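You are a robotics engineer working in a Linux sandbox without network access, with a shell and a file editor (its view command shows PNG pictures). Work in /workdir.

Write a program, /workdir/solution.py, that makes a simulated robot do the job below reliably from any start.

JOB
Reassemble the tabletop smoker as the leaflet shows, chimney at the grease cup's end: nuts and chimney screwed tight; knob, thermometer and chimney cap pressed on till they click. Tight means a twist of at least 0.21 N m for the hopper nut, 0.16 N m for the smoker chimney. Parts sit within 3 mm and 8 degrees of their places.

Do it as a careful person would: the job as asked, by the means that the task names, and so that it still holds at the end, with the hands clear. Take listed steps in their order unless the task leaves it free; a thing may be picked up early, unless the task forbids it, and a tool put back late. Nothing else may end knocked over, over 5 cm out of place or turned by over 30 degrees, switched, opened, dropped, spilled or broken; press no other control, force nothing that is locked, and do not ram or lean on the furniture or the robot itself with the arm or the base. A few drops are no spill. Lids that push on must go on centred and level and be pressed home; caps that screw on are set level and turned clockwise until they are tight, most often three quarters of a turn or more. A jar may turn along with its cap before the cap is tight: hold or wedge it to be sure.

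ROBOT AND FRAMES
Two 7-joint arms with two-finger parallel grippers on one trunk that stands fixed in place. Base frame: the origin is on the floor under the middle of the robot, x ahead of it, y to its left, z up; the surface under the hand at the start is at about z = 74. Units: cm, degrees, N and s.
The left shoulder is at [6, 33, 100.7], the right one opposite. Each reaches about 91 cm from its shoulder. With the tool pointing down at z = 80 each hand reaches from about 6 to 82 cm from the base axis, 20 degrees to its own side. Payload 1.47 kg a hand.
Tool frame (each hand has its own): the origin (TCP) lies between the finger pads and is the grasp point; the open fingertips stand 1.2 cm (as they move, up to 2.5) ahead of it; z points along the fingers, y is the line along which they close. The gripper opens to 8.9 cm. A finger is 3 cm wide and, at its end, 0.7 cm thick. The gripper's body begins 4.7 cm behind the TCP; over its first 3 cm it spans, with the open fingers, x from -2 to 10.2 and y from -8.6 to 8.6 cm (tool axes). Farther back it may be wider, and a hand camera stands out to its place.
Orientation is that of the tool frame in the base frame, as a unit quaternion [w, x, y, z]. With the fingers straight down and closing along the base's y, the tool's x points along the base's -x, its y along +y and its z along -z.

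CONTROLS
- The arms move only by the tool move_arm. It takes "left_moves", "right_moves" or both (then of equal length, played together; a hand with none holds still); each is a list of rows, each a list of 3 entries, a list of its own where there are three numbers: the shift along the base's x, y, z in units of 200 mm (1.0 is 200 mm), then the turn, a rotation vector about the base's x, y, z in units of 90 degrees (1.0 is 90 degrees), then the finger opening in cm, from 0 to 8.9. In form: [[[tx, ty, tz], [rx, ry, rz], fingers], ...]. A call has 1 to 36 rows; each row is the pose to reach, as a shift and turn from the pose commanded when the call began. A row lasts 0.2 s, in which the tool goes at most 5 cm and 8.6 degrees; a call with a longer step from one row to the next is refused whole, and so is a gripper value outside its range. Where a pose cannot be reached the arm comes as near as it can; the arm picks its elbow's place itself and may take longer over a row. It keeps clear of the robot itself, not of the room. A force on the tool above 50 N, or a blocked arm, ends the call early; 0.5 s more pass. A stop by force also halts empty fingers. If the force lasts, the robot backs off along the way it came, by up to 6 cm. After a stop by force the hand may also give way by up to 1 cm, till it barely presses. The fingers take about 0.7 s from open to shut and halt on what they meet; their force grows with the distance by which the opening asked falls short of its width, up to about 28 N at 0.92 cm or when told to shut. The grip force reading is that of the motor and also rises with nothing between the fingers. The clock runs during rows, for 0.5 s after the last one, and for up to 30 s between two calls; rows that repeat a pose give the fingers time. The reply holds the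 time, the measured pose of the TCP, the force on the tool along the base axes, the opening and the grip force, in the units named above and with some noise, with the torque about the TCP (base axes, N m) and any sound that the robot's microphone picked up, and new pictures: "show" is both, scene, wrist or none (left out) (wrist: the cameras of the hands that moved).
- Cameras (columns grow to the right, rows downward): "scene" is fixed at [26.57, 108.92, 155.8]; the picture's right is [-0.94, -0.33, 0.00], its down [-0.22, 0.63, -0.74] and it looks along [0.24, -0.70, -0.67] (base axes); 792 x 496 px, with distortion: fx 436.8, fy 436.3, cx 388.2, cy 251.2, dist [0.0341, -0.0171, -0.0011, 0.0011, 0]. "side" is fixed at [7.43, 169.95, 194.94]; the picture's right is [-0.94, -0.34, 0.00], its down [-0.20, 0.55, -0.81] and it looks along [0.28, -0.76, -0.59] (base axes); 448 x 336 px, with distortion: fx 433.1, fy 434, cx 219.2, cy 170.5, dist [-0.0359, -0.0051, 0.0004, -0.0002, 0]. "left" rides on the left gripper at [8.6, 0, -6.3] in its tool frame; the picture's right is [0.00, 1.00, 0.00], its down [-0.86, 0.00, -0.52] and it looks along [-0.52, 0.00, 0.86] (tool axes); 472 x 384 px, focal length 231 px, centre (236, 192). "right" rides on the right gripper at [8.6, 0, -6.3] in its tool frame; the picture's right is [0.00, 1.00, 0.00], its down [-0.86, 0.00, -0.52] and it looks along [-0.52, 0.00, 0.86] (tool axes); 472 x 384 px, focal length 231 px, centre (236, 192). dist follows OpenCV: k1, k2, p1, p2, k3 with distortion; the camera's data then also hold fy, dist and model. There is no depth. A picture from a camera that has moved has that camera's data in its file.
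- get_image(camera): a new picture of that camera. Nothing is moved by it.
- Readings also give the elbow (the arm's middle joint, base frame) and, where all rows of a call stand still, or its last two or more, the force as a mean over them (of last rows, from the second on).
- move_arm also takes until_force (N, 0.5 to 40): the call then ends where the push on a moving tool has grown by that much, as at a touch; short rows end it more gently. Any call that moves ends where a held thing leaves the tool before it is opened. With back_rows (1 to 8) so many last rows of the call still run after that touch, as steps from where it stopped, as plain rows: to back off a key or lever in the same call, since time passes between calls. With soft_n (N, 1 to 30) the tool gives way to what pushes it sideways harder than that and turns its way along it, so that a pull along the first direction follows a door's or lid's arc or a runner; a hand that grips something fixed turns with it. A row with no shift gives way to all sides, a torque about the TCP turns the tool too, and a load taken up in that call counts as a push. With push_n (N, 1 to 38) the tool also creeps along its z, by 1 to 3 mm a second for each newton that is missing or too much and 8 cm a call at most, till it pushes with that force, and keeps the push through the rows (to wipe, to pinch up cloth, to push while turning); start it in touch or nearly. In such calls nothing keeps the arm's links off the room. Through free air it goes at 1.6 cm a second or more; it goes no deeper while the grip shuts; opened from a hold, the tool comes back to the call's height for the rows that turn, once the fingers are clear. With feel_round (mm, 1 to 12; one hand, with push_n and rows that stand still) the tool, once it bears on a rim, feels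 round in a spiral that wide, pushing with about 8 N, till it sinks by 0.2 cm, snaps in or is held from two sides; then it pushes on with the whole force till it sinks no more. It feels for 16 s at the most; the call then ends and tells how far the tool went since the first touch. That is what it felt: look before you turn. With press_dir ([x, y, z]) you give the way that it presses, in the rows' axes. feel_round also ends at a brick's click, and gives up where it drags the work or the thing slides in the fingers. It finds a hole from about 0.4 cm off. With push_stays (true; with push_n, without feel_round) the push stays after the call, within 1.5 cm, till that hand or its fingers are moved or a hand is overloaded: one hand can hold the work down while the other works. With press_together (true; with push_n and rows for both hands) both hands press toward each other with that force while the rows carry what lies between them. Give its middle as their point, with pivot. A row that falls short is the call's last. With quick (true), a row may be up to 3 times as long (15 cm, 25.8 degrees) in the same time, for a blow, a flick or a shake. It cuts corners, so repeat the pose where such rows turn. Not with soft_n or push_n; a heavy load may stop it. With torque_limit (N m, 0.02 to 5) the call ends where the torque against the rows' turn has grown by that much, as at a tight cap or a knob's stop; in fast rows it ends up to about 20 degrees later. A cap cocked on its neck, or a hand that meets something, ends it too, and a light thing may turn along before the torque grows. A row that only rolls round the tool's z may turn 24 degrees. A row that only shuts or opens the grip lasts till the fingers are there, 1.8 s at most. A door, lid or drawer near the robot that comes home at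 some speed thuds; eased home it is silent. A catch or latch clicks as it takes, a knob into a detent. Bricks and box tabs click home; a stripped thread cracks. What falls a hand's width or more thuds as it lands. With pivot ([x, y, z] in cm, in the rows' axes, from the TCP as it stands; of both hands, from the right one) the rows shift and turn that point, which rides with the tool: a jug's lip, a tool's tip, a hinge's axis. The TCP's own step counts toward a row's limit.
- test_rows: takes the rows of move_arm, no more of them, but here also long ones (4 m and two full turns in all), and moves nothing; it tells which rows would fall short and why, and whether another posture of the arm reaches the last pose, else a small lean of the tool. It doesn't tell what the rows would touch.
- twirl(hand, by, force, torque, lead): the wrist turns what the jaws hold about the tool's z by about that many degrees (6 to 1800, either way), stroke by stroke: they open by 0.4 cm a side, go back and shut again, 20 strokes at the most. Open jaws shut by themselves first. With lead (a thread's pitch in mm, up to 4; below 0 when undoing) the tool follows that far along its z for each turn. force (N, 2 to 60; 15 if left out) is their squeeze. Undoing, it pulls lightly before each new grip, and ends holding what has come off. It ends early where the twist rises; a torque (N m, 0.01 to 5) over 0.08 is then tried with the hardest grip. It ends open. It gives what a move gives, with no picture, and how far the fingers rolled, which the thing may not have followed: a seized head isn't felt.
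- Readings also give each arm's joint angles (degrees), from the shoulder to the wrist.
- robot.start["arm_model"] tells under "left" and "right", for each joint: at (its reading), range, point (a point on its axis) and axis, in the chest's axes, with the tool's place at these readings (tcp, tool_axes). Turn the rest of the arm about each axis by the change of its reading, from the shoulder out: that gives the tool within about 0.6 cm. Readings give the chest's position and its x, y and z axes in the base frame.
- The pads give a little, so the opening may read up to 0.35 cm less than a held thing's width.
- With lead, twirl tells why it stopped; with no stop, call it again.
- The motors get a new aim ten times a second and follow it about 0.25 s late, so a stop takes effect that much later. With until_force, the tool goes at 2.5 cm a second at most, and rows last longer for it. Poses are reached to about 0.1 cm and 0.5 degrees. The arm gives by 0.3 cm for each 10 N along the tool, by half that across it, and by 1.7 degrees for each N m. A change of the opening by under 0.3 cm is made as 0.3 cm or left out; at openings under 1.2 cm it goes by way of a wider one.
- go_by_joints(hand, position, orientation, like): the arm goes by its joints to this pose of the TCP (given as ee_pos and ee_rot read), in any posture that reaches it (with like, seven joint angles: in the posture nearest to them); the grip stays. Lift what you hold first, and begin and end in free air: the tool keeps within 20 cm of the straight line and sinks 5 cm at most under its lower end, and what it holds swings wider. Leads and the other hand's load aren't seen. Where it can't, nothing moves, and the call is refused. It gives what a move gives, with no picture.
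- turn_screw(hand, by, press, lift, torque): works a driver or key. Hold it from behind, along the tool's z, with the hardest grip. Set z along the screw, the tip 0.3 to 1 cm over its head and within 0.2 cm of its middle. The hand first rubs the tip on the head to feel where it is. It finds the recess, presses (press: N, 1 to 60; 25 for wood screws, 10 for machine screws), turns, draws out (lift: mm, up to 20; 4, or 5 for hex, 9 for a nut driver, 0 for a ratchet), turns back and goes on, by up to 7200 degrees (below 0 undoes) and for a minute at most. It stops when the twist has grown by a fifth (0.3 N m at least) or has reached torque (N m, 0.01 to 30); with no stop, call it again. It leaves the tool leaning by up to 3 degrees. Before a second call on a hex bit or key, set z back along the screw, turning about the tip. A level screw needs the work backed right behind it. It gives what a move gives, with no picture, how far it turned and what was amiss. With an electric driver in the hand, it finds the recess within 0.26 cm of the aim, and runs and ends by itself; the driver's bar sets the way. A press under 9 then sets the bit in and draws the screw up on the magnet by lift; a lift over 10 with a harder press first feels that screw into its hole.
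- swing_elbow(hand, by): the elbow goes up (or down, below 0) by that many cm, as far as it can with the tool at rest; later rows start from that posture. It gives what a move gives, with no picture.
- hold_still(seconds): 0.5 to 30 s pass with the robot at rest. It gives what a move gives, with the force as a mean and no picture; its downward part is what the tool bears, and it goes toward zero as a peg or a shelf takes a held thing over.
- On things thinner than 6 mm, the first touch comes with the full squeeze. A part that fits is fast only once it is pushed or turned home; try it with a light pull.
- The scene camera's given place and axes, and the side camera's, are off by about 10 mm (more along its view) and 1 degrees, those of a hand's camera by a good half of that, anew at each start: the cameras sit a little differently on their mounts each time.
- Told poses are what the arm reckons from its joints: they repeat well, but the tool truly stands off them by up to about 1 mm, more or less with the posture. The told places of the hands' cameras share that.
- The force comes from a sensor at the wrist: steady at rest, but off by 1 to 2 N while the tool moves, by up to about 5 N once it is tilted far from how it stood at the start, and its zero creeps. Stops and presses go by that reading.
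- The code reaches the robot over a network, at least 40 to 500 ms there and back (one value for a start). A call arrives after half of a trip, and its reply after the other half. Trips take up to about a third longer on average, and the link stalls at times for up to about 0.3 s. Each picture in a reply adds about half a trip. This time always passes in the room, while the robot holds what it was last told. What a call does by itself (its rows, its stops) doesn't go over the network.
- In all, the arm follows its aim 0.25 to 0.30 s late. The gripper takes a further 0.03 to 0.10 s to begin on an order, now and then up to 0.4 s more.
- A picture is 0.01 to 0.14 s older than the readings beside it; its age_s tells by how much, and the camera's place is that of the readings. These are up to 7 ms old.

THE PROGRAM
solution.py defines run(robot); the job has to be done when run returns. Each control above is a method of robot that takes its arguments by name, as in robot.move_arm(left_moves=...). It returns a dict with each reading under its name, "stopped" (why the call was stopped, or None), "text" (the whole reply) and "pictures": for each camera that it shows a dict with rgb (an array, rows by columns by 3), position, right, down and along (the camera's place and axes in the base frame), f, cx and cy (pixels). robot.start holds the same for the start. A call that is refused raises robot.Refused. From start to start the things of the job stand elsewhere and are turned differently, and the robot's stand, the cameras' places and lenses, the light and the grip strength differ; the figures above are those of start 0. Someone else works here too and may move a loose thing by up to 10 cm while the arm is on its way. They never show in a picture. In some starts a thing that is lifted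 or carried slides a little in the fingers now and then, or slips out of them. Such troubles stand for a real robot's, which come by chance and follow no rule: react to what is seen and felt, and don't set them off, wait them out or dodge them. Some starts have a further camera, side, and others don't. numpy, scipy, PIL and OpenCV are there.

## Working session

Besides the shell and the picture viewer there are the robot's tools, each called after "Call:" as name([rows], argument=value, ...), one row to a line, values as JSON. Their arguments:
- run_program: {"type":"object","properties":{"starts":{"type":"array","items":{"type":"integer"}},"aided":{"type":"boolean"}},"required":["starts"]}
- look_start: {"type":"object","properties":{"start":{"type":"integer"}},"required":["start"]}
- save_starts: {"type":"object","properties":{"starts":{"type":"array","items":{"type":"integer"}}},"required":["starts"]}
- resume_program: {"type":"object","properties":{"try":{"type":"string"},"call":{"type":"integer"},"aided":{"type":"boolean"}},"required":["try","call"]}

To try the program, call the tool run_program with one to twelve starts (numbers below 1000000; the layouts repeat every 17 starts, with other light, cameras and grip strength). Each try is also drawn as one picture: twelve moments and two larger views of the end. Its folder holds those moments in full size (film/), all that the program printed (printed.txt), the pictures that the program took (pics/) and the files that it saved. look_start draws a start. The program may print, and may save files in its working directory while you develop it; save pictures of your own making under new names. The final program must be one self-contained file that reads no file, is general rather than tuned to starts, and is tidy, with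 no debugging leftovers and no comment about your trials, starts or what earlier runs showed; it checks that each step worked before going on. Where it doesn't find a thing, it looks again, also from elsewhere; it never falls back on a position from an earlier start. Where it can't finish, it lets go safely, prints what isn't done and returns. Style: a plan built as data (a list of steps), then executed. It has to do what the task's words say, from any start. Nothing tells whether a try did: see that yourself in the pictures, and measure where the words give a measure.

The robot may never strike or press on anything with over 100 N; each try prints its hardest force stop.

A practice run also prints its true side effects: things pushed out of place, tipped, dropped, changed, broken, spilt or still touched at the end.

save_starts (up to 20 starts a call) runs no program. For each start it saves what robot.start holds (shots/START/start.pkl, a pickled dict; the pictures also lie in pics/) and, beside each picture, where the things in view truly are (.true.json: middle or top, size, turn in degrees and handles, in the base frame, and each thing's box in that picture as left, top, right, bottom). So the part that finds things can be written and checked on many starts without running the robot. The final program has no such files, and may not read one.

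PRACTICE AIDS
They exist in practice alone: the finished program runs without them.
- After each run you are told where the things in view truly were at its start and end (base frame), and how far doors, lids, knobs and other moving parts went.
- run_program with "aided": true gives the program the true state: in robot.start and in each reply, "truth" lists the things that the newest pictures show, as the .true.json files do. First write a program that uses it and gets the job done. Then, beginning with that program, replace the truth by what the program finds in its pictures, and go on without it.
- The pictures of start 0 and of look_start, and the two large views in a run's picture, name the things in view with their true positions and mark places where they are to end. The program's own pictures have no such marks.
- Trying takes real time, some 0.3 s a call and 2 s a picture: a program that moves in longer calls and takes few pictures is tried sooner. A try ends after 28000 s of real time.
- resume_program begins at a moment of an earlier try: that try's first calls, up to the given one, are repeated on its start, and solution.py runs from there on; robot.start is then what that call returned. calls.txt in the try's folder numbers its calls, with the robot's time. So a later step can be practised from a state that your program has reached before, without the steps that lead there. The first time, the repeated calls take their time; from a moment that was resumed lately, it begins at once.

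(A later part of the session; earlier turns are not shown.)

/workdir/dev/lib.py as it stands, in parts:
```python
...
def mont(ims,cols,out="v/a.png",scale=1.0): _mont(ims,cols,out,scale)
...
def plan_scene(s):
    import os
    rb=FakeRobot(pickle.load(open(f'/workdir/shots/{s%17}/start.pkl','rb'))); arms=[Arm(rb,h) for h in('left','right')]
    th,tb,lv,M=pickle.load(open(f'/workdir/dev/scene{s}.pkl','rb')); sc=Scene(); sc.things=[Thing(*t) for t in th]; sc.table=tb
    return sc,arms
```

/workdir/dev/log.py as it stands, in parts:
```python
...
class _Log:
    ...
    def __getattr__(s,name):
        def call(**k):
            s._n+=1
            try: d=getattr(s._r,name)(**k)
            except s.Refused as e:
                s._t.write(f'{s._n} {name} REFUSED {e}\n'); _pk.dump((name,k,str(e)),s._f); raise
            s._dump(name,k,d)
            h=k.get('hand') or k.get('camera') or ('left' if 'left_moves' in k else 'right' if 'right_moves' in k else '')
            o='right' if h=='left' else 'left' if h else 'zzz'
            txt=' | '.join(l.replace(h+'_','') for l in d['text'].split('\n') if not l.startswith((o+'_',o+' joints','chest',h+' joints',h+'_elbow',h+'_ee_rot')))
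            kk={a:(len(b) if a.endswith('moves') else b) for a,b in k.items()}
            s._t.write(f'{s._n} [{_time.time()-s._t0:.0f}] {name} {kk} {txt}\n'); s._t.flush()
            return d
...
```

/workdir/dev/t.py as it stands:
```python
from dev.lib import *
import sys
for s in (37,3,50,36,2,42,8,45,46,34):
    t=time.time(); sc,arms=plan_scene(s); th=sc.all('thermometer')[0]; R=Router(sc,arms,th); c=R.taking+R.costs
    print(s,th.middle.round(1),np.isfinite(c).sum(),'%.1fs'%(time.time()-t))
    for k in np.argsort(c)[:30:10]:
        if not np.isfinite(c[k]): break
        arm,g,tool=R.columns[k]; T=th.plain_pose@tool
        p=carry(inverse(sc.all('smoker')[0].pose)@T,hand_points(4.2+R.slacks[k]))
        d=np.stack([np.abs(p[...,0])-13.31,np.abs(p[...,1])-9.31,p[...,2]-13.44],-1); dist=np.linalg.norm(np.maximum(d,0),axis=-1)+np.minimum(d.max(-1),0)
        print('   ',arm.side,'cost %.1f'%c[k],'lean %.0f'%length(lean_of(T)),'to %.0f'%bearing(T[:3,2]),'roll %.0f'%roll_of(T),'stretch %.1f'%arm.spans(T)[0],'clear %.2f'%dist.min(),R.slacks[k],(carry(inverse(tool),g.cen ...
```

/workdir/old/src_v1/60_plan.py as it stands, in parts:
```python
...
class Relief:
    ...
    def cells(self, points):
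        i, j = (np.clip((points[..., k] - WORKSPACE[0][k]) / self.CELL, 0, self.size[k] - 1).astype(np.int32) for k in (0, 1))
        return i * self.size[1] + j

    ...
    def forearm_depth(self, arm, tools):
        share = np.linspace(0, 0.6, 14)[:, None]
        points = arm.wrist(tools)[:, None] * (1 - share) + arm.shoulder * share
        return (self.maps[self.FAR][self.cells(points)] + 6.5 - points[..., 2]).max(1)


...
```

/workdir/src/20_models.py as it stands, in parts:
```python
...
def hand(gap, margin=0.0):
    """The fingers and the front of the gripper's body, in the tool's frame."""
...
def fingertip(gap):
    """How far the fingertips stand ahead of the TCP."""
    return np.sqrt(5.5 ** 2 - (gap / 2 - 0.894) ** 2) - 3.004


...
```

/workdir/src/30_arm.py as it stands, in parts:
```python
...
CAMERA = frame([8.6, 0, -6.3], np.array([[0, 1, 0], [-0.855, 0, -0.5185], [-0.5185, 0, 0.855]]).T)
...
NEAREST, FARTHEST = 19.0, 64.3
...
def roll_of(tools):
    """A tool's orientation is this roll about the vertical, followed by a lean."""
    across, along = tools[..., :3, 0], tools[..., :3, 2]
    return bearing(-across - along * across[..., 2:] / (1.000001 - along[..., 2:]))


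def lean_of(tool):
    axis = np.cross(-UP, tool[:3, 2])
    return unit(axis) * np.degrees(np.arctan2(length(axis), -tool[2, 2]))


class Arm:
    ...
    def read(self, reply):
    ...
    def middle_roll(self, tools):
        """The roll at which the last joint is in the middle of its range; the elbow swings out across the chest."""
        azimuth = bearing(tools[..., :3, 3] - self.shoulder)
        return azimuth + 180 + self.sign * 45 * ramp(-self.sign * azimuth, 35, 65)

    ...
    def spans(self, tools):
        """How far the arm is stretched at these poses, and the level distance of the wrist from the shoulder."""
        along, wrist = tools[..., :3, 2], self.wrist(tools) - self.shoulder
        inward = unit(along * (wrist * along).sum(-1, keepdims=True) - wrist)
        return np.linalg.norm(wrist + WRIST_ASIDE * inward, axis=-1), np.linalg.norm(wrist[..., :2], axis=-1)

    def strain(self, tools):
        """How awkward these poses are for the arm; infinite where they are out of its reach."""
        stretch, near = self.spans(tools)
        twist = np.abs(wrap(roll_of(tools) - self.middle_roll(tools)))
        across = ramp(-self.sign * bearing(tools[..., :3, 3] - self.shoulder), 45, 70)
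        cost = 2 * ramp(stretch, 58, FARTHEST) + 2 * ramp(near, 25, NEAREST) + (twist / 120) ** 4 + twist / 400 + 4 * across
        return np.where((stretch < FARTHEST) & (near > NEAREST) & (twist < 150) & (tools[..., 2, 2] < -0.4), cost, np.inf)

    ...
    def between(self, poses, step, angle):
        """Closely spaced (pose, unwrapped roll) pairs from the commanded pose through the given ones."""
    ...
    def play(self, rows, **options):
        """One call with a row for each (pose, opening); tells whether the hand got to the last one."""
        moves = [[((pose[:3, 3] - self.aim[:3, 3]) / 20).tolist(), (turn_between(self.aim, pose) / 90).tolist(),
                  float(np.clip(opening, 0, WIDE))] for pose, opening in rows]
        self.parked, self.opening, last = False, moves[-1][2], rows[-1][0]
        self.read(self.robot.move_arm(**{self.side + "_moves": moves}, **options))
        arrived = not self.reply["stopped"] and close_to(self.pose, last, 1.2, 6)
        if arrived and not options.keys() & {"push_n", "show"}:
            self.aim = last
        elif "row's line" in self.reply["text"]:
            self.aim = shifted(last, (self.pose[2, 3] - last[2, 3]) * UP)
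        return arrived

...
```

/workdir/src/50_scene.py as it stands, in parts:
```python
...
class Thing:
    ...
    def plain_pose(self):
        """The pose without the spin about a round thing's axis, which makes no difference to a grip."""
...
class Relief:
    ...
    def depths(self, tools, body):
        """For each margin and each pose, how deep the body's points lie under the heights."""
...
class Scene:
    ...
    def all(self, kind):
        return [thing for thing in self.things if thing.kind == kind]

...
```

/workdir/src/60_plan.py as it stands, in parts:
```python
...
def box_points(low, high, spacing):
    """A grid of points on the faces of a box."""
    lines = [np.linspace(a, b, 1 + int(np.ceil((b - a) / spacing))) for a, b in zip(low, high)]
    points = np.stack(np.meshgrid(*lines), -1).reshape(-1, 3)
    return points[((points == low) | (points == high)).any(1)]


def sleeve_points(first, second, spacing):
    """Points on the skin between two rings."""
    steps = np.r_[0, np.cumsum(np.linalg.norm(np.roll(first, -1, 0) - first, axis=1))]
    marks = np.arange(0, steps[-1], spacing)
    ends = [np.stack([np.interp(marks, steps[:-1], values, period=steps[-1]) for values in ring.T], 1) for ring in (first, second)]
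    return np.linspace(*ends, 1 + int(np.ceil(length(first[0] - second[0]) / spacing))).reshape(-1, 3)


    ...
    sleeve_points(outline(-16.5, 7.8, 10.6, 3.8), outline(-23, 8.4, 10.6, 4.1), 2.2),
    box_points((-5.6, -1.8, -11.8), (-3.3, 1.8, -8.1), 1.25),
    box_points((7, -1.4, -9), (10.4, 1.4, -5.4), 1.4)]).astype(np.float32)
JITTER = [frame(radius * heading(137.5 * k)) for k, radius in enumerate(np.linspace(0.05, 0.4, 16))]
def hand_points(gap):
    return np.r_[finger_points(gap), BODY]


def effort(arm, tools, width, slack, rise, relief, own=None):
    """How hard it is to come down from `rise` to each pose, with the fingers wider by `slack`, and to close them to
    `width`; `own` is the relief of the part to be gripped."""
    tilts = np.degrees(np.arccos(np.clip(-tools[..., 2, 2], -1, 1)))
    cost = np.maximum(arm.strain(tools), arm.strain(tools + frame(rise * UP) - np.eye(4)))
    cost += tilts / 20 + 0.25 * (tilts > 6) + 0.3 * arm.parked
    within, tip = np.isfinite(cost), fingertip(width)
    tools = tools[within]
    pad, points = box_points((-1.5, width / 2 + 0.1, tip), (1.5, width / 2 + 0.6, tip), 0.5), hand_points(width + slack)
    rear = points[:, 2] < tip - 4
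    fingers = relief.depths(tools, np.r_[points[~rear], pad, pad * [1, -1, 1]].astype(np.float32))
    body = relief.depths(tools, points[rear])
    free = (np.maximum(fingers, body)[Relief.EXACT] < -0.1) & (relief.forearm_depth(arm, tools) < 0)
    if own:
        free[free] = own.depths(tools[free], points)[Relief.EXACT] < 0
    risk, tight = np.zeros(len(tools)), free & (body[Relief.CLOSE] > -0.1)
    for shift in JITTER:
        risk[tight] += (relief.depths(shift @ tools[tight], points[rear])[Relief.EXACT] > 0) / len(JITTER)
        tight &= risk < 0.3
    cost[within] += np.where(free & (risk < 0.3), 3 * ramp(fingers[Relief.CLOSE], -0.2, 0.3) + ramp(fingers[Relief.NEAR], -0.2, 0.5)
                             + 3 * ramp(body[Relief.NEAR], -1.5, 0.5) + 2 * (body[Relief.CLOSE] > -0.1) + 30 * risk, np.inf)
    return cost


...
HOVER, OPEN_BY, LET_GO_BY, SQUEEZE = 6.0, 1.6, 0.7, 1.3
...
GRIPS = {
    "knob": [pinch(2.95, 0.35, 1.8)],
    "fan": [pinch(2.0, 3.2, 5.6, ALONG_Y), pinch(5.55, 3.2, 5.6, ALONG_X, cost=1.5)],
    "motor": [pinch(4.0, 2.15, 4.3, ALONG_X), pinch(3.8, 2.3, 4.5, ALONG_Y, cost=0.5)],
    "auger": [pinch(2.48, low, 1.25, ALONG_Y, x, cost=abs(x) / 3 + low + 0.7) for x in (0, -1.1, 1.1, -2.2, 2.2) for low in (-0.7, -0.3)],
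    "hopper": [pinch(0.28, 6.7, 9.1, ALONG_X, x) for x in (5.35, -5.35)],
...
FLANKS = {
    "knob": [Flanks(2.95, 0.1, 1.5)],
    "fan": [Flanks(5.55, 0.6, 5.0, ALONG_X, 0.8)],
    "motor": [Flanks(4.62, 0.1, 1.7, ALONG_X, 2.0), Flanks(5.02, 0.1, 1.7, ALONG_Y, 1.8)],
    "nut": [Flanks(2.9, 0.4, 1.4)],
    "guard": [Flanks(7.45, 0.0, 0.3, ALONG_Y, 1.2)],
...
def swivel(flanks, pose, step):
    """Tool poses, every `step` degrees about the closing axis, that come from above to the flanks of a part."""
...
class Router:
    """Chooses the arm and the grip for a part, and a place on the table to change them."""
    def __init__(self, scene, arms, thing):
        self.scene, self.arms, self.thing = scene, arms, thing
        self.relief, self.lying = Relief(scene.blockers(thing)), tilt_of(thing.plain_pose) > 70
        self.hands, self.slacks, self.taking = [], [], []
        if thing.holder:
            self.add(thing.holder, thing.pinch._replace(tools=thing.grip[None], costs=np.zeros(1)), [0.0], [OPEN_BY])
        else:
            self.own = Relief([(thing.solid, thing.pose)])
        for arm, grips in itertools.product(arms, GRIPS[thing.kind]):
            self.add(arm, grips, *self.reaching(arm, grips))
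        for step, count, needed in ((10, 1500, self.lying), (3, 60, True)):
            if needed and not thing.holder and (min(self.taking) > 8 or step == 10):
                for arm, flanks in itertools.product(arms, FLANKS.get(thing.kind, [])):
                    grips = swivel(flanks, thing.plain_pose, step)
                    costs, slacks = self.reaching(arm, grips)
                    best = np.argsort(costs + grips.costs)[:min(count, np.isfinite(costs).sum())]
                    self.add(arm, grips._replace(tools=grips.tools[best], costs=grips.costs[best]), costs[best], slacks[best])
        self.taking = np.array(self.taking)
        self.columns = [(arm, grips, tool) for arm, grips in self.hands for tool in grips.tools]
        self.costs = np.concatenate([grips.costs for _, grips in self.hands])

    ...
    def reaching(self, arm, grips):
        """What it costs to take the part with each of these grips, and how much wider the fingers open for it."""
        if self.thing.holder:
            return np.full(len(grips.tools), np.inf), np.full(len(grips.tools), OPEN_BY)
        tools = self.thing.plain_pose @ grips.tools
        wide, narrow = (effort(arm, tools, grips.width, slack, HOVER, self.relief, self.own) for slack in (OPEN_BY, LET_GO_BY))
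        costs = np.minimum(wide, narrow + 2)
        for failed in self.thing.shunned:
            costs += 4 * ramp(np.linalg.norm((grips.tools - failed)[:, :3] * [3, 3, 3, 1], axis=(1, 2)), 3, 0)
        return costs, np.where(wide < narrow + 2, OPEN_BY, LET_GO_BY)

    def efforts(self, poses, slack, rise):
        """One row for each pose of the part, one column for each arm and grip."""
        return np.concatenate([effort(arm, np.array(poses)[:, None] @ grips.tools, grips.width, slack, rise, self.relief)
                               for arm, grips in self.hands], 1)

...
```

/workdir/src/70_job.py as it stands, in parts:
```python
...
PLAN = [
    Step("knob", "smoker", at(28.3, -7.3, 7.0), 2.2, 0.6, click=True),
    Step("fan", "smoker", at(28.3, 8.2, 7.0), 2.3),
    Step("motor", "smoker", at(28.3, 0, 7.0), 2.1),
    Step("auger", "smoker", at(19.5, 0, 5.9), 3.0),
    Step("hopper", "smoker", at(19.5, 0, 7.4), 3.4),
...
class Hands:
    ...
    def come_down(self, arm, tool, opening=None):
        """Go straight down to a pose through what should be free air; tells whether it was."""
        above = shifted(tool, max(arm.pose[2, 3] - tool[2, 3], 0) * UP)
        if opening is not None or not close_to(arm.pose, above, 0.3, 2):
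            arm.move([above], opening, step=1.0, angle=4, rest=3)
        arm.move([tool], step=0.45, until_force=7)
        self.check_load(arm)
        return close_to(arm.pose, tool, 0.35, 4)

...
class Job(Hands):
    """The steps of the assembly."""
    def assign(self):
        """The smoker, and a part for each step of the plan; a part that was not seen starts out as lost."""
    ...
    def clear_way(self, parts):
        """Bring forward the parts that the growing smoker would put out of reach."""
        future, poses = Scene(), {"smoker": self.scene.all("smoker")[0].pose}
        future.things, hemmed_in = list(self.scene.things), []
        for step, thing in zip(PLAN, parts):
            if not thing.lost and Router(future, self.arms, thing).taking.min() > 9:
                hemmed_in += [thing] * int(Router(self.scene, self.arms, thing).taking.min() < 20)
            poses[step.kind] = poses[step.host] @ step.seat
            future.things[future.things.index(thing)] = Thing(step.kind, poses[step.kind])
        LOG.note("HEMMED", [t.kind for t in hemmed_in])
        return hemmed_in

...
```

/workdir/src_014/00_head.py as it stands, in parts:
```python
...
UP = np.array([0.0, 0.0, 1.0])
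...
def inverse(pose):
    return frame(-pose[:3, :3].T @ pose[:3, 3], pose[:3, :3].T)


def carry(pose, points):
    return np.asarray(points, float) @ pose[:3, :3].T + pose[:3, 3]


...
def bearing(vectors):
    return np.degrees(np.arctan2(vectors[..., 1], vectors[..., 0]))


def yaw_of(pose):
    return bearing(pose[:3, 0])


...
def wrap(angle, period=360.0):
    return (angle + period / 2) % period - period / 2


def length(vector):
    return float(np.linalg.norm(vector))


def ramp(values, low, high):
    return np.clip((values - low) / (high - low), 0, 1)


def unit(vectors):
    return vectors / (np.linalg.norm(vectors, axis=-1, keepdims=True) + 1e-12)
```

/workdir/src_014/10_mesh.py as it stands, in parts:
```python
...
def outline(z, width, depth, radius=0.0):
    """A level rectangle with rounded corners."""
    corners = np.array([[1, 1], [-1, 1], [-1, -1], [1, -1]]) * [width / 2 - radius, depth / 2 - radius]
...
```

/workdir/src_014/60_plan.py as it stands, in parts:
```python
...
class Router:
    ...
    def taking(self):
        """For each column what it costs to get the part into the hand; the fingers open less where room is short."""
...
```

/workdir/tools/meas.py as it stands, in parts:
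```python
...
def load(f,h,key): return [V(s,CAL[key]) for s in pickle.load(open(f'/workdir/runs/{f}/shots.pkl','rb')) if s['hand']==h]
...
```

```bash
cd /workdir && python - <<'EOF'
from tools.ed import *
sub('60_plan.py','''    box_points((-5.6, -1.8, -11.8), (-3.3, 1.8, -8.1), 1.25),
''','''    box_points((-5.6, -1.8, -11.8), (-3.3, 1.8, -9.2), 1.3),
    box_points((-5.6, -1.8, -8.1), (-3.3, 1.8, -8.1), 0.4),
    np.linspace([3.5, 0, -11.7], [7, 0, -7.9], 12),
''')
s=open('src/60_plan.py').read(); open('src/60_plan.py','w').write(s.replace('risk < 0.3','risk < 0.5'))
sub('60_plan.py','((10, 1500, self.lying), (3, 60, True))','((10, 1500, self.lying), (2, 60, True))')
EOF
python -m dev.t
```

```text
37 [82.9  7.2 75.9] 3 0.5s
    left cost 17.1 lean 30 to -48 roll 132 stretch 64.1 clear 0.29 1.6 [-1.2  0.  -1.2]
3 [82.9  7.2 75.9] 5 0.5s
    left cost 15.3 lean 30 to -48 roll 132 stretch 64.2 clear 0.31 1.6 [-1.2  0.  -1.2]
50 [84.  -5.2 76. ] 61 0.5s
    right cost 7.0 lean 30 to 36 roll -144 stretch 64.2 clear 0.55 1.6 [-0.6  0.  -0.8]
    right cost 7.8 lean 30 to 40 roll -140 stretch 64.2 clear 0.56 1.6 [-0.6  0.  -0.4]
    right cost 8.2 lean 34 to 48 roll -132 stretch 64.2 clear 0.75 1.6 [-1.2 -0.  -0.4]
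36 [81.  18.7 76. ] 0 0.6s
2 [81.  18.6 76. ] 0 0.6s
42 [75.1 14.4 76. ] 60 1.1s
    left cost 7.4 lean 4 to -4 roll 176 stretch 63.3 clear 0.52 1.6 [-1.2  0.  -0.8]
    left cost 8.3 lean 4 to -4 roll 176 stretch 63.3 clear 0.53 1.6 [-1.2  0.  -0.4]
    left cost 9.7 lean 2 to 16 roll 16 stretch 62.2 clear -4.08 1.6 [-1.2 -0.  -1.2]
8 [75.2 14.3 76. ] 60 1.1s
    left cost 5.5 lean 4 to -0 roll 180 stretch 63.5 clear 0.65 1.6 [-1.2  0.  -0.8]
    left cost 7.5 lean 4 to -32 roll 148 stretch 63.5 clear 0.49 1.6 [-1.1  0.  -0.8]
    left cost 7.6 lean 4 to 16 roll -164 stretch 63.6 clear 0.38 1.6 [-1.1 -0.  -0.8]
45 [77.9  4.5 76. ] 23 0.1s
    left cost 5.6 lean 20 to -40 roll 140 stretch 62.0 clear 0.55 1.6 [-0.6 -0.  -0.2]
    left cost 11.3 lean 52 to -80 roll 100 stretch 61.9 clear 0.33 0.7 [-1.2 -0.  -0.4]
    left cost 19.1 lean 30 to -60 roll 120 stretch 60.8 clear 0.10 0.7 [-0.9  0.  -0.2]
46 [86.3 -8.6 76. ] 3 0.0s
    right cost 5.7 lean 35 to -0 roll 180 stretch 64.0 clear 6.89 1.6 [-1.   0.  -0.3]
34 [78.5 11.6 76. ] 34 0.1s
    left cost 2.6 lean 14 to -40 roll 140 stretch 62.5 clear 1.81 1.6 [-0.3  0.  -0.2]
    left cost 7.6 lean 25 to -60 roll 120 stretch 61.0 clear 0.82 0.7 [-0.8  0.  -0.2]
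    left cost 9.5 lean 25 to -60 roll -60 stretch 61.0 clear 0.82 0.7 [ 0.8  0.  -0.2]
```

```bash
cd /workdir && python - <<'EOF'
import pickle,numpy as np
np.set_printoptions(suppress=True,precision=3,linewidth=200)
d=pickle.load(open('shots/2/start.pkl','rb')); m=d['arm_model']['left']
P=np.array(m['point']);A=np.array(m['axis']); print(P,A,m['range'],m['at'],m['tcp'],sep='\n')
def perp(v,a): return v-a*(v@a)
print(np.linalg.norm(perp(P[3]-P[1],A[3])),np.linalg.norm(perp(P[5]-P[3],A[3])))
EOF
grep -h SHORTFALL runs/014_*/log.txt | cut -c1-200 | head -20
```

```text
[[ 6.   33.    0.  ]
 [ 6.   33.    0.  ]
 [ 0.73 37.38 28.49]
 [ 5.34 35.17 29.68]
 [36.65 19.55 26.67]
 [36.65 19.55 26.67]
 [43.4  16.07 16.97]]
[[ 0.     0.    -1.   ]
 [ 0.639  0.769  0.   ]
 [ 0.18  -0.149 -0.972]
 [ 0.442  0.895 -0.056]
 [-0.847  0.437  0.303]
 [ 0.458  0.889 -0.   ]
 [-0.     0.     1.   ]]
[[-175.0, 175.0], [-116.0, 118.0], [-175.0, 175.0], [-3.0, 181.0], [-175.0, 175.0], [-95.0, 178.0], [-175.0, 175.0]]
[39.69, -13.52, -13.8, 120.82, -3.35, 72.35, -152.75]
[43.4, 16.06, 1.99]
29.766539619976353 35.11923339881561
```

```bash
cd /workdir && python - <<'EOF'
from tools.ed import *
sub('60_plan.py','effort(arm, tools, grips.width, slack, HOVER, self.relief, self.own)','effort(arm, tools, grips.width, slack, 1, self.relief, self.own)')
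EOF
sed -i 's/for s in (37,3,50,36,2,42,8,45,46,34)/for s in (37,3,36,2)/; s/\[:30:10\]/[:9:2]/' dev/t.py; python -m dev.t
```

```text
37 [82.9  7.2 75.9] 3 0.5s
    left cost 17.1 lean 30 to -48 roll 132 stretch 64.1 clear 0.29 1.6 [-1.2  0.  -1.2]
    left cost 21.1 lean 32 to -52 roll 128 stretch 64.0 clear 0.25 0.7 [-1.2  0.  -1.2]
3 [82.9  7.2 75.9] 6 0.5s
    left cost 15.3 lean 30 to -48 roll 132 stretch 64.2 clear 0.31 1.6 [-1.2  0.  -1.2]
    left cost 18.9 lean 30 to -48 roll 132 stretch 64.0 clear 0.19 1.6 [-1.2  0.  -0.8]
    left cost 19.4 lean 34 to -56 roll 124 stretch 64.1 clear 0.15 0.7 [-1.1  0.  -1.2]
36 [81.  18.7 76. ] 0 0.6s
2 [81.  18.6 76. ] 0 0.6s
```

```bash
cd /workdir && cat > dev/t2.py <<'EOF'
from dev.lib import *
for s in (36,2,37):
    sc,arms=plan_scene(s); th=sc.all('thermometer')[0]; R=Router(sc,arms,th); arm=arms[0]
    g=swivel(FLANKS['thermometer'][0],th.plain_pose,2); T=th.plain_pose@g.tools
    st=arm.spans(T)[0]; ok=(st<64.9)&(np.abs(wrap(roll_of(T)-arm.middle_roll(T)))<150); T=T[ok]; st=st[ok]; G=g.tools[ok]
    H=hand_points(4.9); W=inverse(sc.all('smoker')[0].pose)@T; cl=[]
    for k in range(0,len(T),500):
        w=W[k:k+500]; p=np.einsum('nij,mj->nmi',w[:,:3,:3],H)+w[:,None,:3,3]
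        d=np.stack([np.abs(p[...,0])-13.31,np.abs(p[...,1])-9.31,p[...,2]-13.44],-1); cl.append((np.linalg.norm(np.maximum(d,0),axis=-1)+np.minimum(d.max(-1),0)).min(1))
    cl=np.concatenate(cl)
    for far in (64.3,64.5,64.7):
        idx=np.flatnonzero(st<far); idx=idx[np.argsort(-cl[idx])[:3]]
        for k in idx:
            t=T[k]; risk=np.mean([R.relief.depths(sh@t[None],H)[0,0]>0 for sh in JITTER])
            print(s,far,'clear %.2f lean %.0f to %.0f st %.1f'%(cl[k],length(lean_of(t)),bearing(t[:3,2]),st[k]),(carry(inverse(G[k]),g.centre)-fingertip(4.2)*UP).round(1),R.relief.depths(t[None],H)[:,0].round(1),risk)
EOF
python -m dev.t2
```

```text
36 64.3 clear 0.20 lean 14 to -40 st 64.3 [-1.2  0.  -0.4] [-1.2  3.8  4.6  6.4] 0.3125
36 64.3 clear 0.00 lean 16 to -44 st 63.9 [-1.1  0.  -1.2] [4.3 5.1 5.6 7.2] 0.9375
36 64.3 clear -0.01 lean 14 to -36 st 64.1 [-1.2 -0.  -0.4] [0.5 3.4 4.2 6.4] 0.5625
36 64.5 clear 0.20 lean 14 to -40 st 64.3 [-1.2  0.  -0.4] [-1.2  3.8  4.6  6.4] 0.3125
36 64.5 clear 0.18 lean 14 to -40 st 64.4 [-1.2  0.  -1.2] [-1.3  4.3  5.3  7.2] 0.1875
36 64.5 clear 0.11 lean 14 to -40 st 64.4 [-1.2  0.  -0.8] [-0.8  4.1  4.8  6.8] 0.25
36 64.7 clear 0.20 lean 14 to -40 st 64.3 [-1.2  0.  -0.4] [-1.2  3.8  4.6  6.4] 0.3125
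36 64.7 clear 0.18 lean 14 to -40 st 64.4 [-1.2  0.  -1.2] [-1.3  4.3  5.3  7.2] 0.1875
36 64.7 clear 0.15 lean 14 to -44 st 64.6 [-1.1  0.  -1.2] [4.2 4.6 5.6 7.1] 0.6875
2 64.3 clear -0.01 lean 16 to -44 st 64.0 [-1.1  0.  -1.2] [4.2 5.1 5.8 7.2] 0.875
2 64.3 clear -0.03 lean 14 to -36 st 64.3 [-1.2  0.  -0.8] [0.8 1.9 4.6 6.4] 0.875
2 64.3 clear -0.04 lean 14 to -36 st 64.2 [-1.2 -0.  -0.4] [0.4 3.5 4.2 6. ] 0.875
2 64.5 clear 0.16 lean 14 to -40 st 64.4 [-1.2  0.  -0.4] [-0.5  3.8  4.6  6.4] 0.5
2 64.5 clear 0.08 lean 14 to -40 st 64.4 [-1.2  0.  -0.8] [-0.1  3.9  5.   6.8] 0.4375
2 64.5 clear -0.01 lean 16 to -44 st 64.0 [-1.1  0.  -1.2] [4.2 5.1 5.8 7.2] 0.875
2 64.7 clear 0.16 lean 14 to -40 st 64.4 [-1.2  0.  -0.4] [-0.5  3.8  4.6  6.4] 0.5
2 64.7 clear 0.15 lean 14 to -40 st 64.5 [-1.2  0.  -1.2] [0.4 4.2 5.4 6.8] 0.5625
2 64.7 clear 0.08 lean 14 to -40 st 64.4 [-1.2  0.  -0.8] [-0.1  3.9  5.   6.8] 0.4375
37 64.3 clear 0.30 lean 30 to -52 st 64.2 [-1.2 -0.  -0.4] [-1.4  4.3  5.   6.3] 0.25
37 64.3 clear 0.29 lean 30 to -48 st 64.1 [-1.2  0.  -1.2] [-0.6  2.   5.4  6.6] 0.25
37 64.3 clear 0.25 lean 32 to -52 st 64.0 [-1.2  0.  -1.2] [-0.4  5.2  5.8  6.8] 0.3125
37 64.5 clear 0.34 lean 30 to -52 st 64.4 [-1.2 -0.  -0.8] [-1.9  4.7  5.3  6.6] 0.0625
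37 64.5 clear 0.30 lean 30 to -52 st 64.2 [-1.2 -0.  -0.4] [-1.4  4.3  5.   6.3] 0.25
37 64.5 clear 0.29 lean 30 to -48 st 64.1 [-1.2  0.  -1.2] [-0.6  2.   5.4  6.6] 0.25
37 64.7 clear 0.46 lean 30 to -52 st 64.6 [-1.2 -0.  -1.2] [-1.5  4.9  5.7  6.7] 0.0625
37 64.7 clear 0.40 lean 28 to -48 st 64.5 [-1.2 -0.  -0.8] [-2.1  1.3  4.9  6.2] 0.125
37 64.7 clear 0.34 lean 30 to -52 st 64.4 [-1.2 -0.  -0.8] [-1.9  4.7  5.3  6.6] 0.0625
```

```bash
cd /workdir && cat > dev/t3.py <<'EOF'
from dev.lib import *
out=pickle.load(open('runs/016_start0/hand.pkl','rb')); ims=[]
for tag,rgb,told,f,c,tool,gap in (out[0],out[4]):
    px=40; g=np.stack(np.meshgrid(np.arange(-7,12,1/px),np.arange(-17,3,1/px)),-1)
    P=carry(inverse(told)@tool,np.dstack([g[...,0],0*g[...,0],g[...,1]])); uv=P[...,:2]/P[...,2:]*f+c+[-4,-11]
    im=(255*(cv2.remap(rgb[...,::-1].copy(),uv.astype(np.float32),None,cv2.INTER_CUBIC)/255)**.7).astype(np.uint8)
    for x in range(-6,12,2): cv2.line(im,((x+7)*px,0),((x+7)*px,9999),(0,150,0)); cv2.putText(im,str(x),((x+7)*px+2,15),0,.5,(0,0,255))
    for z in range(-16,3,2): cv2.line(im,(0,(z+17)*px),(9999,(z+17)*px),(0,150,0)); cv2.putText(im,str(z),(2,(z+17)*px-3),0,.5,(0,0,255))
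    ims.append(im)
mont(ims,2)
EOF
python -m dev.t3
```

```text
(no output)
```

View /workdir/v/a.png

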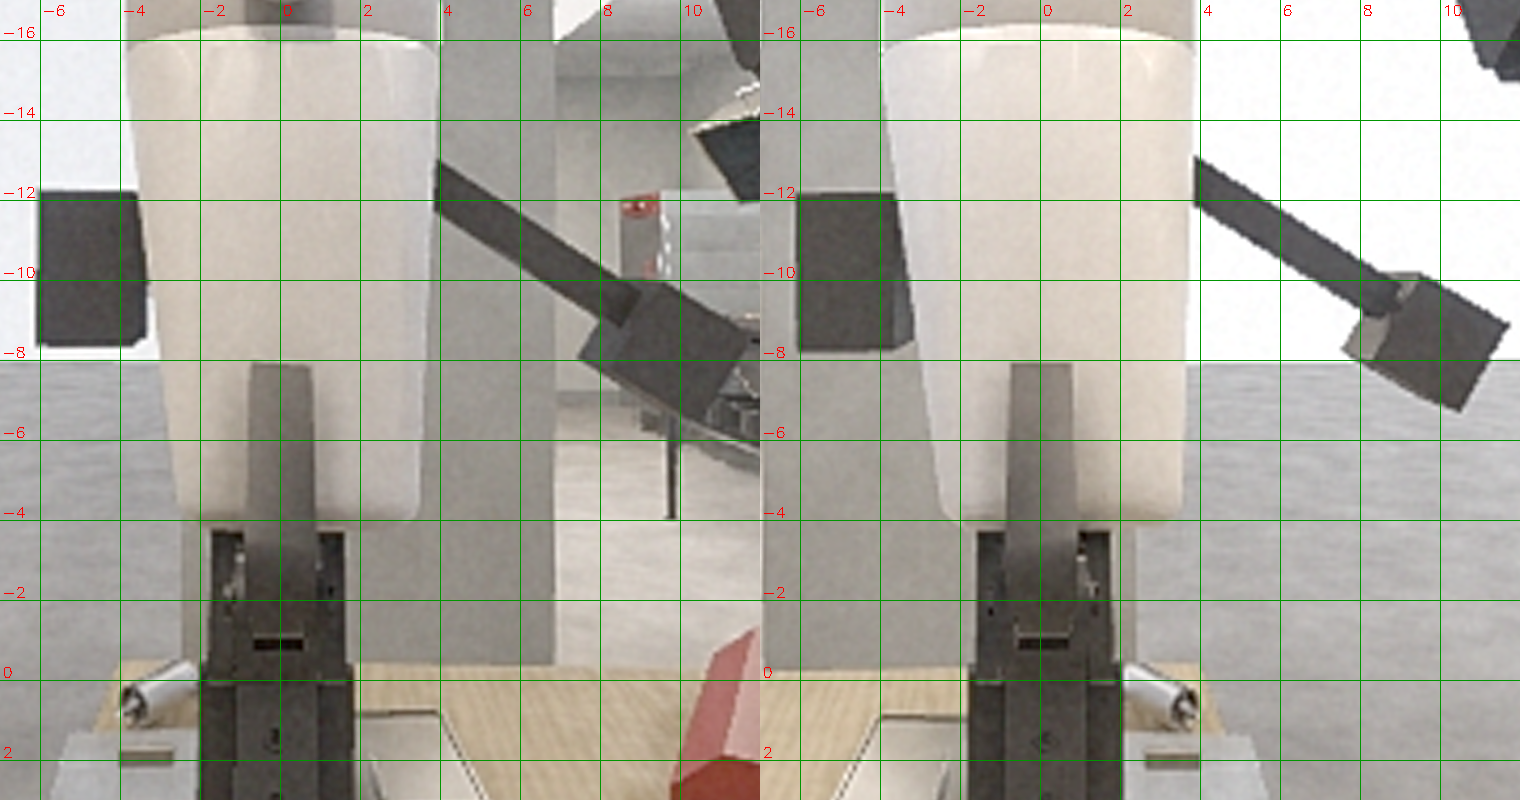

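```bash
cd /workdir && python - <<'EOF'
from tools.ed import *
between('60_plan.py','BODY = np.concatenate([','JITTER','''BODY = np.concatenate([
    box_points((-1.6, -4.5, -4.7), (2.4, 4.5, -4.7), 1.4),
    sleeve_points(outline(-4.7, 5.2, 10.8, 1.5) + [0.45, 0, 0], outline(-10, 6.7, 10.7, 2.2) + [0.2, 0, 0], 1.2),
    sleeve_points(outline(-11, 6.9, 10.5, 2.5) + [0.15, 0, 0], outline(-15, 7.6, 9.4, 3.7), 1.4),
    sleeve_points(outline(-16.5, 7.8, 10.6, 3.8), outline(-23, 8.4, 10.6, 4.1), 2.2),
    box_points((-5.6, -1.8, -11.8), (-3.3, 1.8, -9.2), 1.3),
    box_points((-5.6, -1.8, -8.1), (-3.3, 1.8, -8.1), 0.4),
    np.linspace([3.9, 0, -11.4], [8, 0, -8.9], 12),
    carry(CAMERA, box_points((-1.4, -1.5, -3.2), (1.4, 1.5, -0.5), 1.0))]).astype(np.float32)
''')
EOF
cat > dev/t3.py <<'EOF'
from dev.lib import *
rows=[]
for s in (34,36,37,45,46,50):
    sc,arms=plan_scene(s)
    for name,k,d in read(f'/workdir/runs/014_start{s}'):
        if name=='move_arm' and k.get('until_force') and isinstance(d,dict):
            a=arms[0] if 'left_moves' in k else arms[1]; a.read(d); T=a.pose
            tw=wrap(roll_of(T)-a.middle_roll(T))
            along,wrist=T[:3,2],a.wrist(T)-a.shoulder; inward=unit(along*(wrist@along)-wrist); l=T[:3,:3].T@inward; ex=bearing(l*[-1,1,1])
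            rows.append((a.spans(T)[0],length(lean_of(T)),a.sign*a.joints[6],tw,ex,-a.sign*bearing(T[:3,3]-a.shoulder),a.joints[4]))
R=np.array(rows)
for lo,hi in ((0,45),(45,55),(55,61),(61,65)):
  for l0,l1 in ((0,16),(16,32),(32,70)):
    m=(R[:,0]>lo)&(R[:,0]<=hi)&(R[:,1]>=l0)&(R[:,1]<l1)
    if m.any(): print(lo,l0,m.sum(),'roll-based',np.percentile(wrap(R[m,2]-R[m,3]),[0,10,50,90,100]).round(),'exact',np.percentile(wrap(R[m,2]-R[m,4]),[0,10,50,90,100]).round(),'max J7 %.0f'%np.abs(R[m,2]).max())
EOF
python -m dev.t3;  sed -i 's/(twist < 150)/(twist < 168)/' src/30_arm.py; sed -i 's/for s in (37,3,36,2)/for s in (37,3,36,2,42,50)/; s/\[:9:2\]/[:16:5]/' dev/t.py; python -m dev.t
```

```text
0 0 102 roll-based [-52. -22.  -7.  10.  39.] exact [-178.  -98.  -15.   75.  177.] max J7 108
0 16 13 roll-based [-90. -89. -30.  34.  41.] exact [-179. -167.  -82.   11.  169.] max J7 122
0 32 15 roll-based [-138. -128.  -39.  110.  120.] exact [-146. -141.  -66.   96.   97.] max J7 140
45 0 177 roll-based [-51. -13.  -2.   6.  11.] exact [-173. -133.  -51.   50.  180.] max J7 127
45 16 5 roll-based [1. 1. 1. 3. 3.] exact [-133. -133. -133.    3.    3.] max J7 66
45 32 3 roll-based [35. 35. 35. 37. 37.] exact [-176. -176. -175. -173. -172.] max J7 106
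55 0 117 roll-based [-22.  -9.   0.   4.  43.] exact [-73. -52. 135. 141. 160.] max J7 131
55 16 25 roll-based [-42. -28.  -5.  16.  18.] exact [-177. -154.    4.  159.  162.] max J7 96
55 32 9 roll-based [-17. -16. -13.  16.  16.] exact [-22. -20.   2. 138. 139.] max J7 71
61 0 122 roll-based [-21.  -6.   5.  18.  22.] exact [-175.  -10.  160.  162.  167.] max J7 115
61 16 11 roll-based [-7. -6. -4. 11. 18.] exact [-143. -143. -121.   53.   60.] max J7 74
61 32 10 roll-based [-38. -37.  22.  55.  56.] exact [-166. -166.  -90.   88.  142.] max J7 111
37 [82.9  7.2 75.9] 8 0.6s
    left cost 14.9 lean 24 to 0 roll 0 stretch 63.9 clear -5.60 1.6 [ 0.   0.  -0.4]
    left cost 22.4 lean 22 to 0 roll 0 stretch 64.1 clear -5.78 1.6 [-0.6  0.  -0.4]
3 [82.9  7.2 75.9] 13 0.6s
    left cost 13.0 lean 24 to 0 roll 0 stretch 64.0 clear -5.60 1.6 [ 0.   0.  -0.4]
    left cost 18.9 lean 30 to -48 roll 132 stretch 64.0 clear 0.19 1.6 [-1.2  0.  -0.8]
    left cost 20.5 lean 22 to 0 roll 0 stretch 64.2 clear -5.76 1.6 [-0.6  0.  -0.4]
36 [81.  18.7 76. ] 60 0.7s
    left cost 9.2 lean 12 to 12 roll 12 stretch 63.9 clear -4.80 1.6 [ 0.  -0.  -0.8]
    left cost 9.8 lean 12 to 4 roll 4 stretch 63.6 clear -4.83 1.6 [ 0.   0.  -0.8]
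    left cost 10.0 lean 12 to 12 roll 12 stretch 63.8 clear -4.61 1.6 [ 0.  -0.  -0.4]
    left cost 10.3 lean 12 to 8 roll 8 stretch 63.6 clear -4.61 1.6 [-0.  -0.  -0.4]
2 [81.  18.6 76. ] 60 0.7s
    left cost 9.5 lean 12 to 8 roll 8 stretch 63.8 clear -4.87 1.6 [ 0.  -0.  -0.8]
    left cost 10.1 lean 12 to 4 roll 4 stretch 64.2 clear -4.29 1.6 [ 0.6  0.  -0.8]
    left cost 10.6 lean 12 to 8 roll 8 stretch 64.3 clear -4.39 1.6 [ 0.6  0.  -0.4]
    left cost 10.9 lean 12 to 4 roll 4 stretch 64.2 clear -4.38 1.6 [ 0.6  0.  -0.4]
42 [75.1 14.4 76. ] 64 1.3s
    left cost 5.5 lean 2 to -12 roll 168 stretch 64.2 clear 0.73 1.6 [-1.2 -0.  -0.8]
    left cost 5.5 lean 2 to -32 roll 148 stretch 64.2 clear 0.78 1.6 [-1.2  0.  -0.8]
    left cost 5.5 lean 2 to -8 roll 172 stretch 64.2 clear 0.77 1.6 [-1.2  0.  -1.2]
    left cost 5.6 lean 2 to 4 roll -176 stretch 64.2 clear 0.87 1.6 [-1.2 -0.  -1.2]
50 [84.  -5.2 76. ] 61 0.6s
    right cost 7.0 lean 30 to 36 roll -144 stretch 64.2 clear 0.46 1.6 [-0.6  0.  -0.8]
    right cost 7.6 lean 32 to 36 roll -144 stretch 64.0 clear 0.52 1.6 [-1.1 -0.  -0.8]
    right cost 7.9 lean 34 to 44 roll -136 stretch 64.3 clear 0.63 1.6 [-1.1 -0.  -1.2]
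    right cost 8.0 lean 38 to 52 roll -128 stretch 64.2 clear 0.64 1.6 [-1.2  0.  -1.2]
```

```bash
cd /workdir && python - <<'EOF'
from tools.ed import *
sub('30_arm.py','''        cost = 2 * ramp(stretch, 58, FARTHEST) + 2 * ramp(near, 25, NEAREST) + (twist / 120) ** 4 + twist / 400 + 4 * across
''','''        cost = 2 * ramp(stretch, 58, FARTHEST) + 2 * ramp(near, 25, NEAREST) + 4 * across
        cost += (twist / 120) ** 4 + twist / 400 + 3 * ramp(twist, 148, 158)
''')
sub('70_job.py','''                hemmed_in += [thing] * int(Router(self.scene, self.arms, thing).taking.min() < 20)''','''                hemmed_in += [thing] * int(np.isfinite(Router(self.scene, self.arms, thing).taking.min()))''')
EOF
export OMP_NUM_THREADS=1 OPENBLAS_NUM_THREADS=1; (python -m dev.plan 34 36 37 39 40 41 1 4 > /tmp/a.txt 2>&1 & python -m dev.plan 42 45 46 47 49 50 9 10 14 > /tmp/b.txt 2>&1; wait); cat /tmp/a.txt /tmp/b.txt | cut -c1-420
```

```text
34 9s nut:r14(4)Sr35~100 grate:r35(6) hood:l38(11) thermometer:l20(8) chimney:l60/30(8)l(8)
36 11s FWD thermometer l12(13)->[40. 27.] auger:r3/8(3) nut:r25(5)Sr35~100 grate:r30(8) grate:r52(8) hood:l58(18) chimney:l60/30(8)l(8) cap:l8(2)Pl14
37 10s FWD thermometer l30(18)->[48. 41.] nut:r20(4)Sr35~110 grate:r35(6) grate:r46(9) hood:l47(15)l(15) thermometer:l(2)Pl20 chimney:l40/50(8)l(8) cap:l(2)Pl20
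39 6s auger:r4/0(2) grate:r14(5) thermometer:l8(6)
40 8s fan:r20(6) hood:l11(7) chimney:l30/60(9)l(9)
41 7s fan:l20(5) grate:r30(6) hood:l14(7) chimney:l40/50(10)l(10)
1 7s grate:r20(6) hood:l20(8) chimney:l60/30(7)l(7)
4 9s hood:l14(7) thermometer:l25(7) chimney:l60/30(8)l(8)
42 13s FWD thermometer l2(5)->[34. 31.] hood:l20(9) chimney:l60/30(7)l(7)
45 11s hood:l21(9) thermometer:l24(11) chimney:l60/30(7)l(7)
46 8s FWD thermometer r35(8)->[ 48. -49.] fan:r25(5) nut:r35(6)Sr40~80 grate:r46(7) grate:r40(17)l30(17) hood:FAIL thermometer:r35(5)Pl20 chimney:l60/30(8)l(8) cap:l14(3)Pl25
47 8s auger:r7/14(4) grate:r25(7) hood:l11(6) chimney:l50/40(9)l(9)
49 9s hood:l20(9) thermometer:r14(7) chimney:l40/50(9)l(9)
50 11s FWD grate r58(10)->[ 84. -39.] FWD thermometer r30(9)->[48. -1.] nut:r14(3)Sr30~100 grate:r52(8) grate:r30(6) hood:l36(12)l(12) thermometer:r(3)Pr14 chimney:l60/30(7)l(7) cap:l(2)Pl20
9 12s hood:l8(5) thermometer:r18(11) chimney:l40/50(8)l(8)
10 6s grate:r25(6) hood:l11(6) chimney:l60/30(7)l(7)
14 7s plate:l(5) chimney:l40/50(9)l(9)
```

```bash
cd /workdir && cat > dev/t3.py <<'EOF'
from dev.lib import *
for s in (46,36,37,50,34):
    sc,arms=plan_scene(s); job=Job.__new__(Job); job.scene=sc; job.arms=arms; parts=job.assign()
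    for step,th in zip(PLAN,parts):
        if step.kind=='hood': break
        th.pose=sc.all(step.host)[0].pose@step.seat
    R=Router(sc,arms,th); goals=[sc.all('smoker')[0].pose@step.seat]
    put=R.efforts(goals,LET_GO_BY,step.rise)[0]
    print(s,'hood at',th.pose[:2,3].round(),round(yaw_of(th.pose)),'goal',goals[0][:3,3].round(),round(yaw_of(goals[0])),np.isfinite(R.taking).sum(),np.isfinite(put).sum(),np.isfinite(put+R.taking).sum())
    for name,c,P in (('take',R.taking+R.costs,th.pose),('put',put+R.costs,goals[0]),('both',put+R.costs+R.taking,goals[0])):
        for k in np.argsort(c)[:2]:
            if not np.isfinite(c[k]): break
            arm,g,tool=R.columns[k]; T=P@tool
            print('   ',name,arm.side,'%.1f'%c[k],'lean %.0f to %.0f'%(length(lean_of(T)),bearing(T[:3,2])),'st %.1f'%arm.spans(T)[0],'pitch %.0f lean %.0f'%(np.degrees(np.arcsin(tool[0,2])),np.degrees(np.arcsin(tool[1,2]))))
EOF
python -m dev.t3; grep -A8 'take hood' runs/014_*/log.txt | grep '#' | cut -c1-170 | grep -v gap
```

```text
46 hood at [89. 57.] 106 goal [70. 19. 87.] 90 0 574 0
    put left 2.1 lean 0 to 0 st 61.9 pitch 0 lean 0
    put left 2.5 lean 0 to 0 st 61.9 pitch 0 lean 0
36 hood at [93. 52.] 18 goal [65. 19. 87.] 90 7 716 5
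    take left 15.5 lean 58 to 18 st 64.1 pitch 58 lean -0
    take left 15.6 lean 58 to 13 st 64.0 pitch 58 lean -4
    put left 0.6 lean 0 to 0 st 57.3 pitch 0 lean 0
    put left 1.1 lean 0 to 0 st 57.3 pitch 0 lean 0
    both left 21.0 lean 59 to 82 st 59.9 pitch 58 lean -7
    both left 21.1 lean 60 to 78 st 58.5 pitch 58 lean -10
37 hood at [93. 47.] 23 goal [65.  9. 87.] 90 30 768 11
    take left 13.0 lean 47 to 16 st 64.1 pitch 46 lean -6
    take left 13.2 lean 48 to 10 st 63.8 pitch 46 lean -10
    put left 1.5 lean 0 to 0 st 60.2 pitch 0 lean 0
    put left 2.2 lean 0 to 0 st 60.2 pitch 0 lean 0
    both left 18.0 lean 48 to 59 st 57.7 pitch 40 lean -23
    both left 19.2 lean 49 to 72 st 62.1 pitch 46 lean -14
50 hood at [87. 45.] -141 goal [65.  4. 87.] 90 85 790 63
    take left 8.6 lean 28 to 11 st 63.2 pitch -25 lean 13
    take left 8.6 lean 28 to -5 st 63.7 pitch -20 lean 19
    put left 2.0 lean 0 to 0 st 62.0 pitch 0 lean 0
    put left 2.9 lean 0 to 0 st 62.0 pitch 0 lean 0
    both left 12.0 lean 31 to -104 st 59.5 pitch -30 lean 7
    both left 12.2 lean 35 to -90 st 55.6 pitch -35 lean 0
34 hood at [88. 60.] -121 goal [60. 19. 87.] 90 32 872 32
    take left 11.2 lean 38 to 23 st 63.8 pitch -30 lean 21
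    take left 11.2 lean 38 to 12 st 63.8 pitch -25 lean 27
    put left 0.3 lean 0 to 0 st 52.9 pitch 0 lean 0
    put left 0.8 lean 0 to 0 st 52.9 pitch 0 lean 0
    both left 14.1 lean 40 to -116 st 57.0 pitch -35 lean 16
    both left 14.6 lean 38 to -126 st 59.6 pitch -30 lean 21
runs/014_start45/log.txt:# take hood left tilt 21 cost 9.5
runs/014_start45/log.txt-# REFINE hood score 0.73 moved [-0.01  0.01 -0.  ] at [83.42 50.5  79.54]
```

```bash
cd /workdir && cat > dev/t3.py <<'EOF'
from dev.lib import *
for s in (46,12):
    sc,arms=plan_scene(s); th=sc.all('hood')[0]; R=Router(sc,arms,th); g=GRIPS['hood'][0]; arm=arms[0]
    T=th.pose@g.tools; ok=np.isfinite(arm.strain(T)); T=T[ok]; G=g.tools[ok]; print(th.pose[:3,3],ok.sum())
    for slack in (1.6,.7):
        H=hand_points(g.width+slack); own=R.own.depths(T,H)[0]; oth=R.relief.depths(T,H)[0]
        for k in np.argsort(np.maximum(own,oth))[:4]:
            p=carry(T[k],H); d=R.own.maps[0][R.own.cells(p)]-p[:,2]
            print(slack,'pitch %.0f lean %.0f'%(np.degrees(np.arcsin(G[k][0,2])),np.degrees(np.arcsin(G[k][1,2]))),'own %.1f other %.1f st %.1f'%(own[k],oth[k],arm.spans(T[k])[0]),H[d.argmax()].round(1),carry(inverse(th.pose),p[d.argmax()]).round(1),R.relief.forearm_depth(arm,T[k:k+1]).round(1))
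EOF
python -m dev.t3; grep -n "own" src_014/60_plan.py | head
```

```text
[89.06676592 57.46856012 74.04548411] 64
1.6 pitch -14 lean -44 own 2.9 other -7.4 st 63.4 [-0.8  1.9  2.5] [0.4 0.3 7.7] [-17.]
1.6 pitch -14 lean -44 own 2.9 other -7.4 st 63.4 [ 0.8 -1.9  2.5] [0.4 0.3 7.7] [-17.]
1.6 pitch -30 lean -43 own 2.9 other -7.3 st 64.2 [ 0.8 -2.2  2.5] [-0.   0.4  7.5] [-16.]
1.6 pitch -30 lean -43 own 2.9 other -7.3 st 64.2 [-0.8  2.2  2.5] [-0.   0.4  7.5] [-16.]
0.7 pitch -35 lean -44 own 2.8 other -6.8 st 64.3 [ 1.5 -1.7  2.5] [ 0.4 -0.4  7.7] [-14.]
0.7 pitch -35 lean -44 own 2.8 other -6.8 st 64.3 [-1.5  1.7  2.5] [ 0.4 -0.4  7.7] [-14.]
0.7 pitch 14 lean -55 own 2.8 other -7.3 st 61.6 [-1.5 -1.7  2.5] [-1.1 -0.4  7.7] [-14.4]
0.7 pitch 14 lean -55 own 2.8 other -7.3 st 61.6 [1.5 1.7 2.5] [-1.1 -0.4  7.7] [-14.4]
[88.89844624 57.57480876 73.92473058] 68
1.6 pitch 8 lean -40 own 3.0 other -7.3 st 64.2 [1.5 2.2 2.5] [-1.3  0.7  7.4] [8.4]
1.6 pitch 8 lean -40 own 3.0 other -7.3 st 64.2 [-1.5 -2.2  2.5] [-1.3  0.7  7.4] [8.4]
1.6 pitch 35 lean -44 own 3.0 other -6.4 st 63.9 [-0.8 -2.2  2.5] [0.2 0.2 7.5] [14.5]
1.6 pitch 35 lean -44 own 3.0 other -6.4 st 63.9 [0.8 2.2 2.5] [0.2 0.2 7.5] [14.5]
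0.7 pitch -20 lean -53 own 2.8 other -7.1 st 61.9 [-1.5  1.7  2.5] [ 0.9 -0.4  7.7] [13.7]
0.7 pitch -20 lean -53 own 2.8 other -7.1 st 61.9 [ 1.5 -1.7  2.5] [ 0.9 -0.4  7.7] [13.7]
0.7 pitch 30 lean -43 own 2.8 other -7.6 st 63.8 [-0.8 -1.7  2.5] [0.  0.1 7.9] [12.6]
0.7 pitch 30 lean -43 own 2.8 other -7.6 st 63.8 [0.8 1.7 2.5] [0.  0.1 7.9] [12.6]
26:def effort(arm, tools, gap, rise, relief, own=None):
27:    """How hard it is to come down from `rise` to each pose; `own` is the relief of the part to be gripped."""
35:    if own:
36:        blocked |= own.depths(tools, body)[Relief.EXACT] > 0
66:    """An arm and a pose from which its camera looks down at a point, from another side than in these views."""
139:    def efforts(self, poses, slack, rise, own=None):
141:        return np.concatenate([effort(arm, np.array(poses)[:, None] @ grips.tools, grips.width + slack, rise, self.relief, own)
149:        own = Relief([(thing.solid, thing.pose)])
150:        wide, narrow = (self.efforts([thing.plain_pose], slack, HOVER, own)[0] for slack in (OPEN_BY, LET_GO_BY))
```

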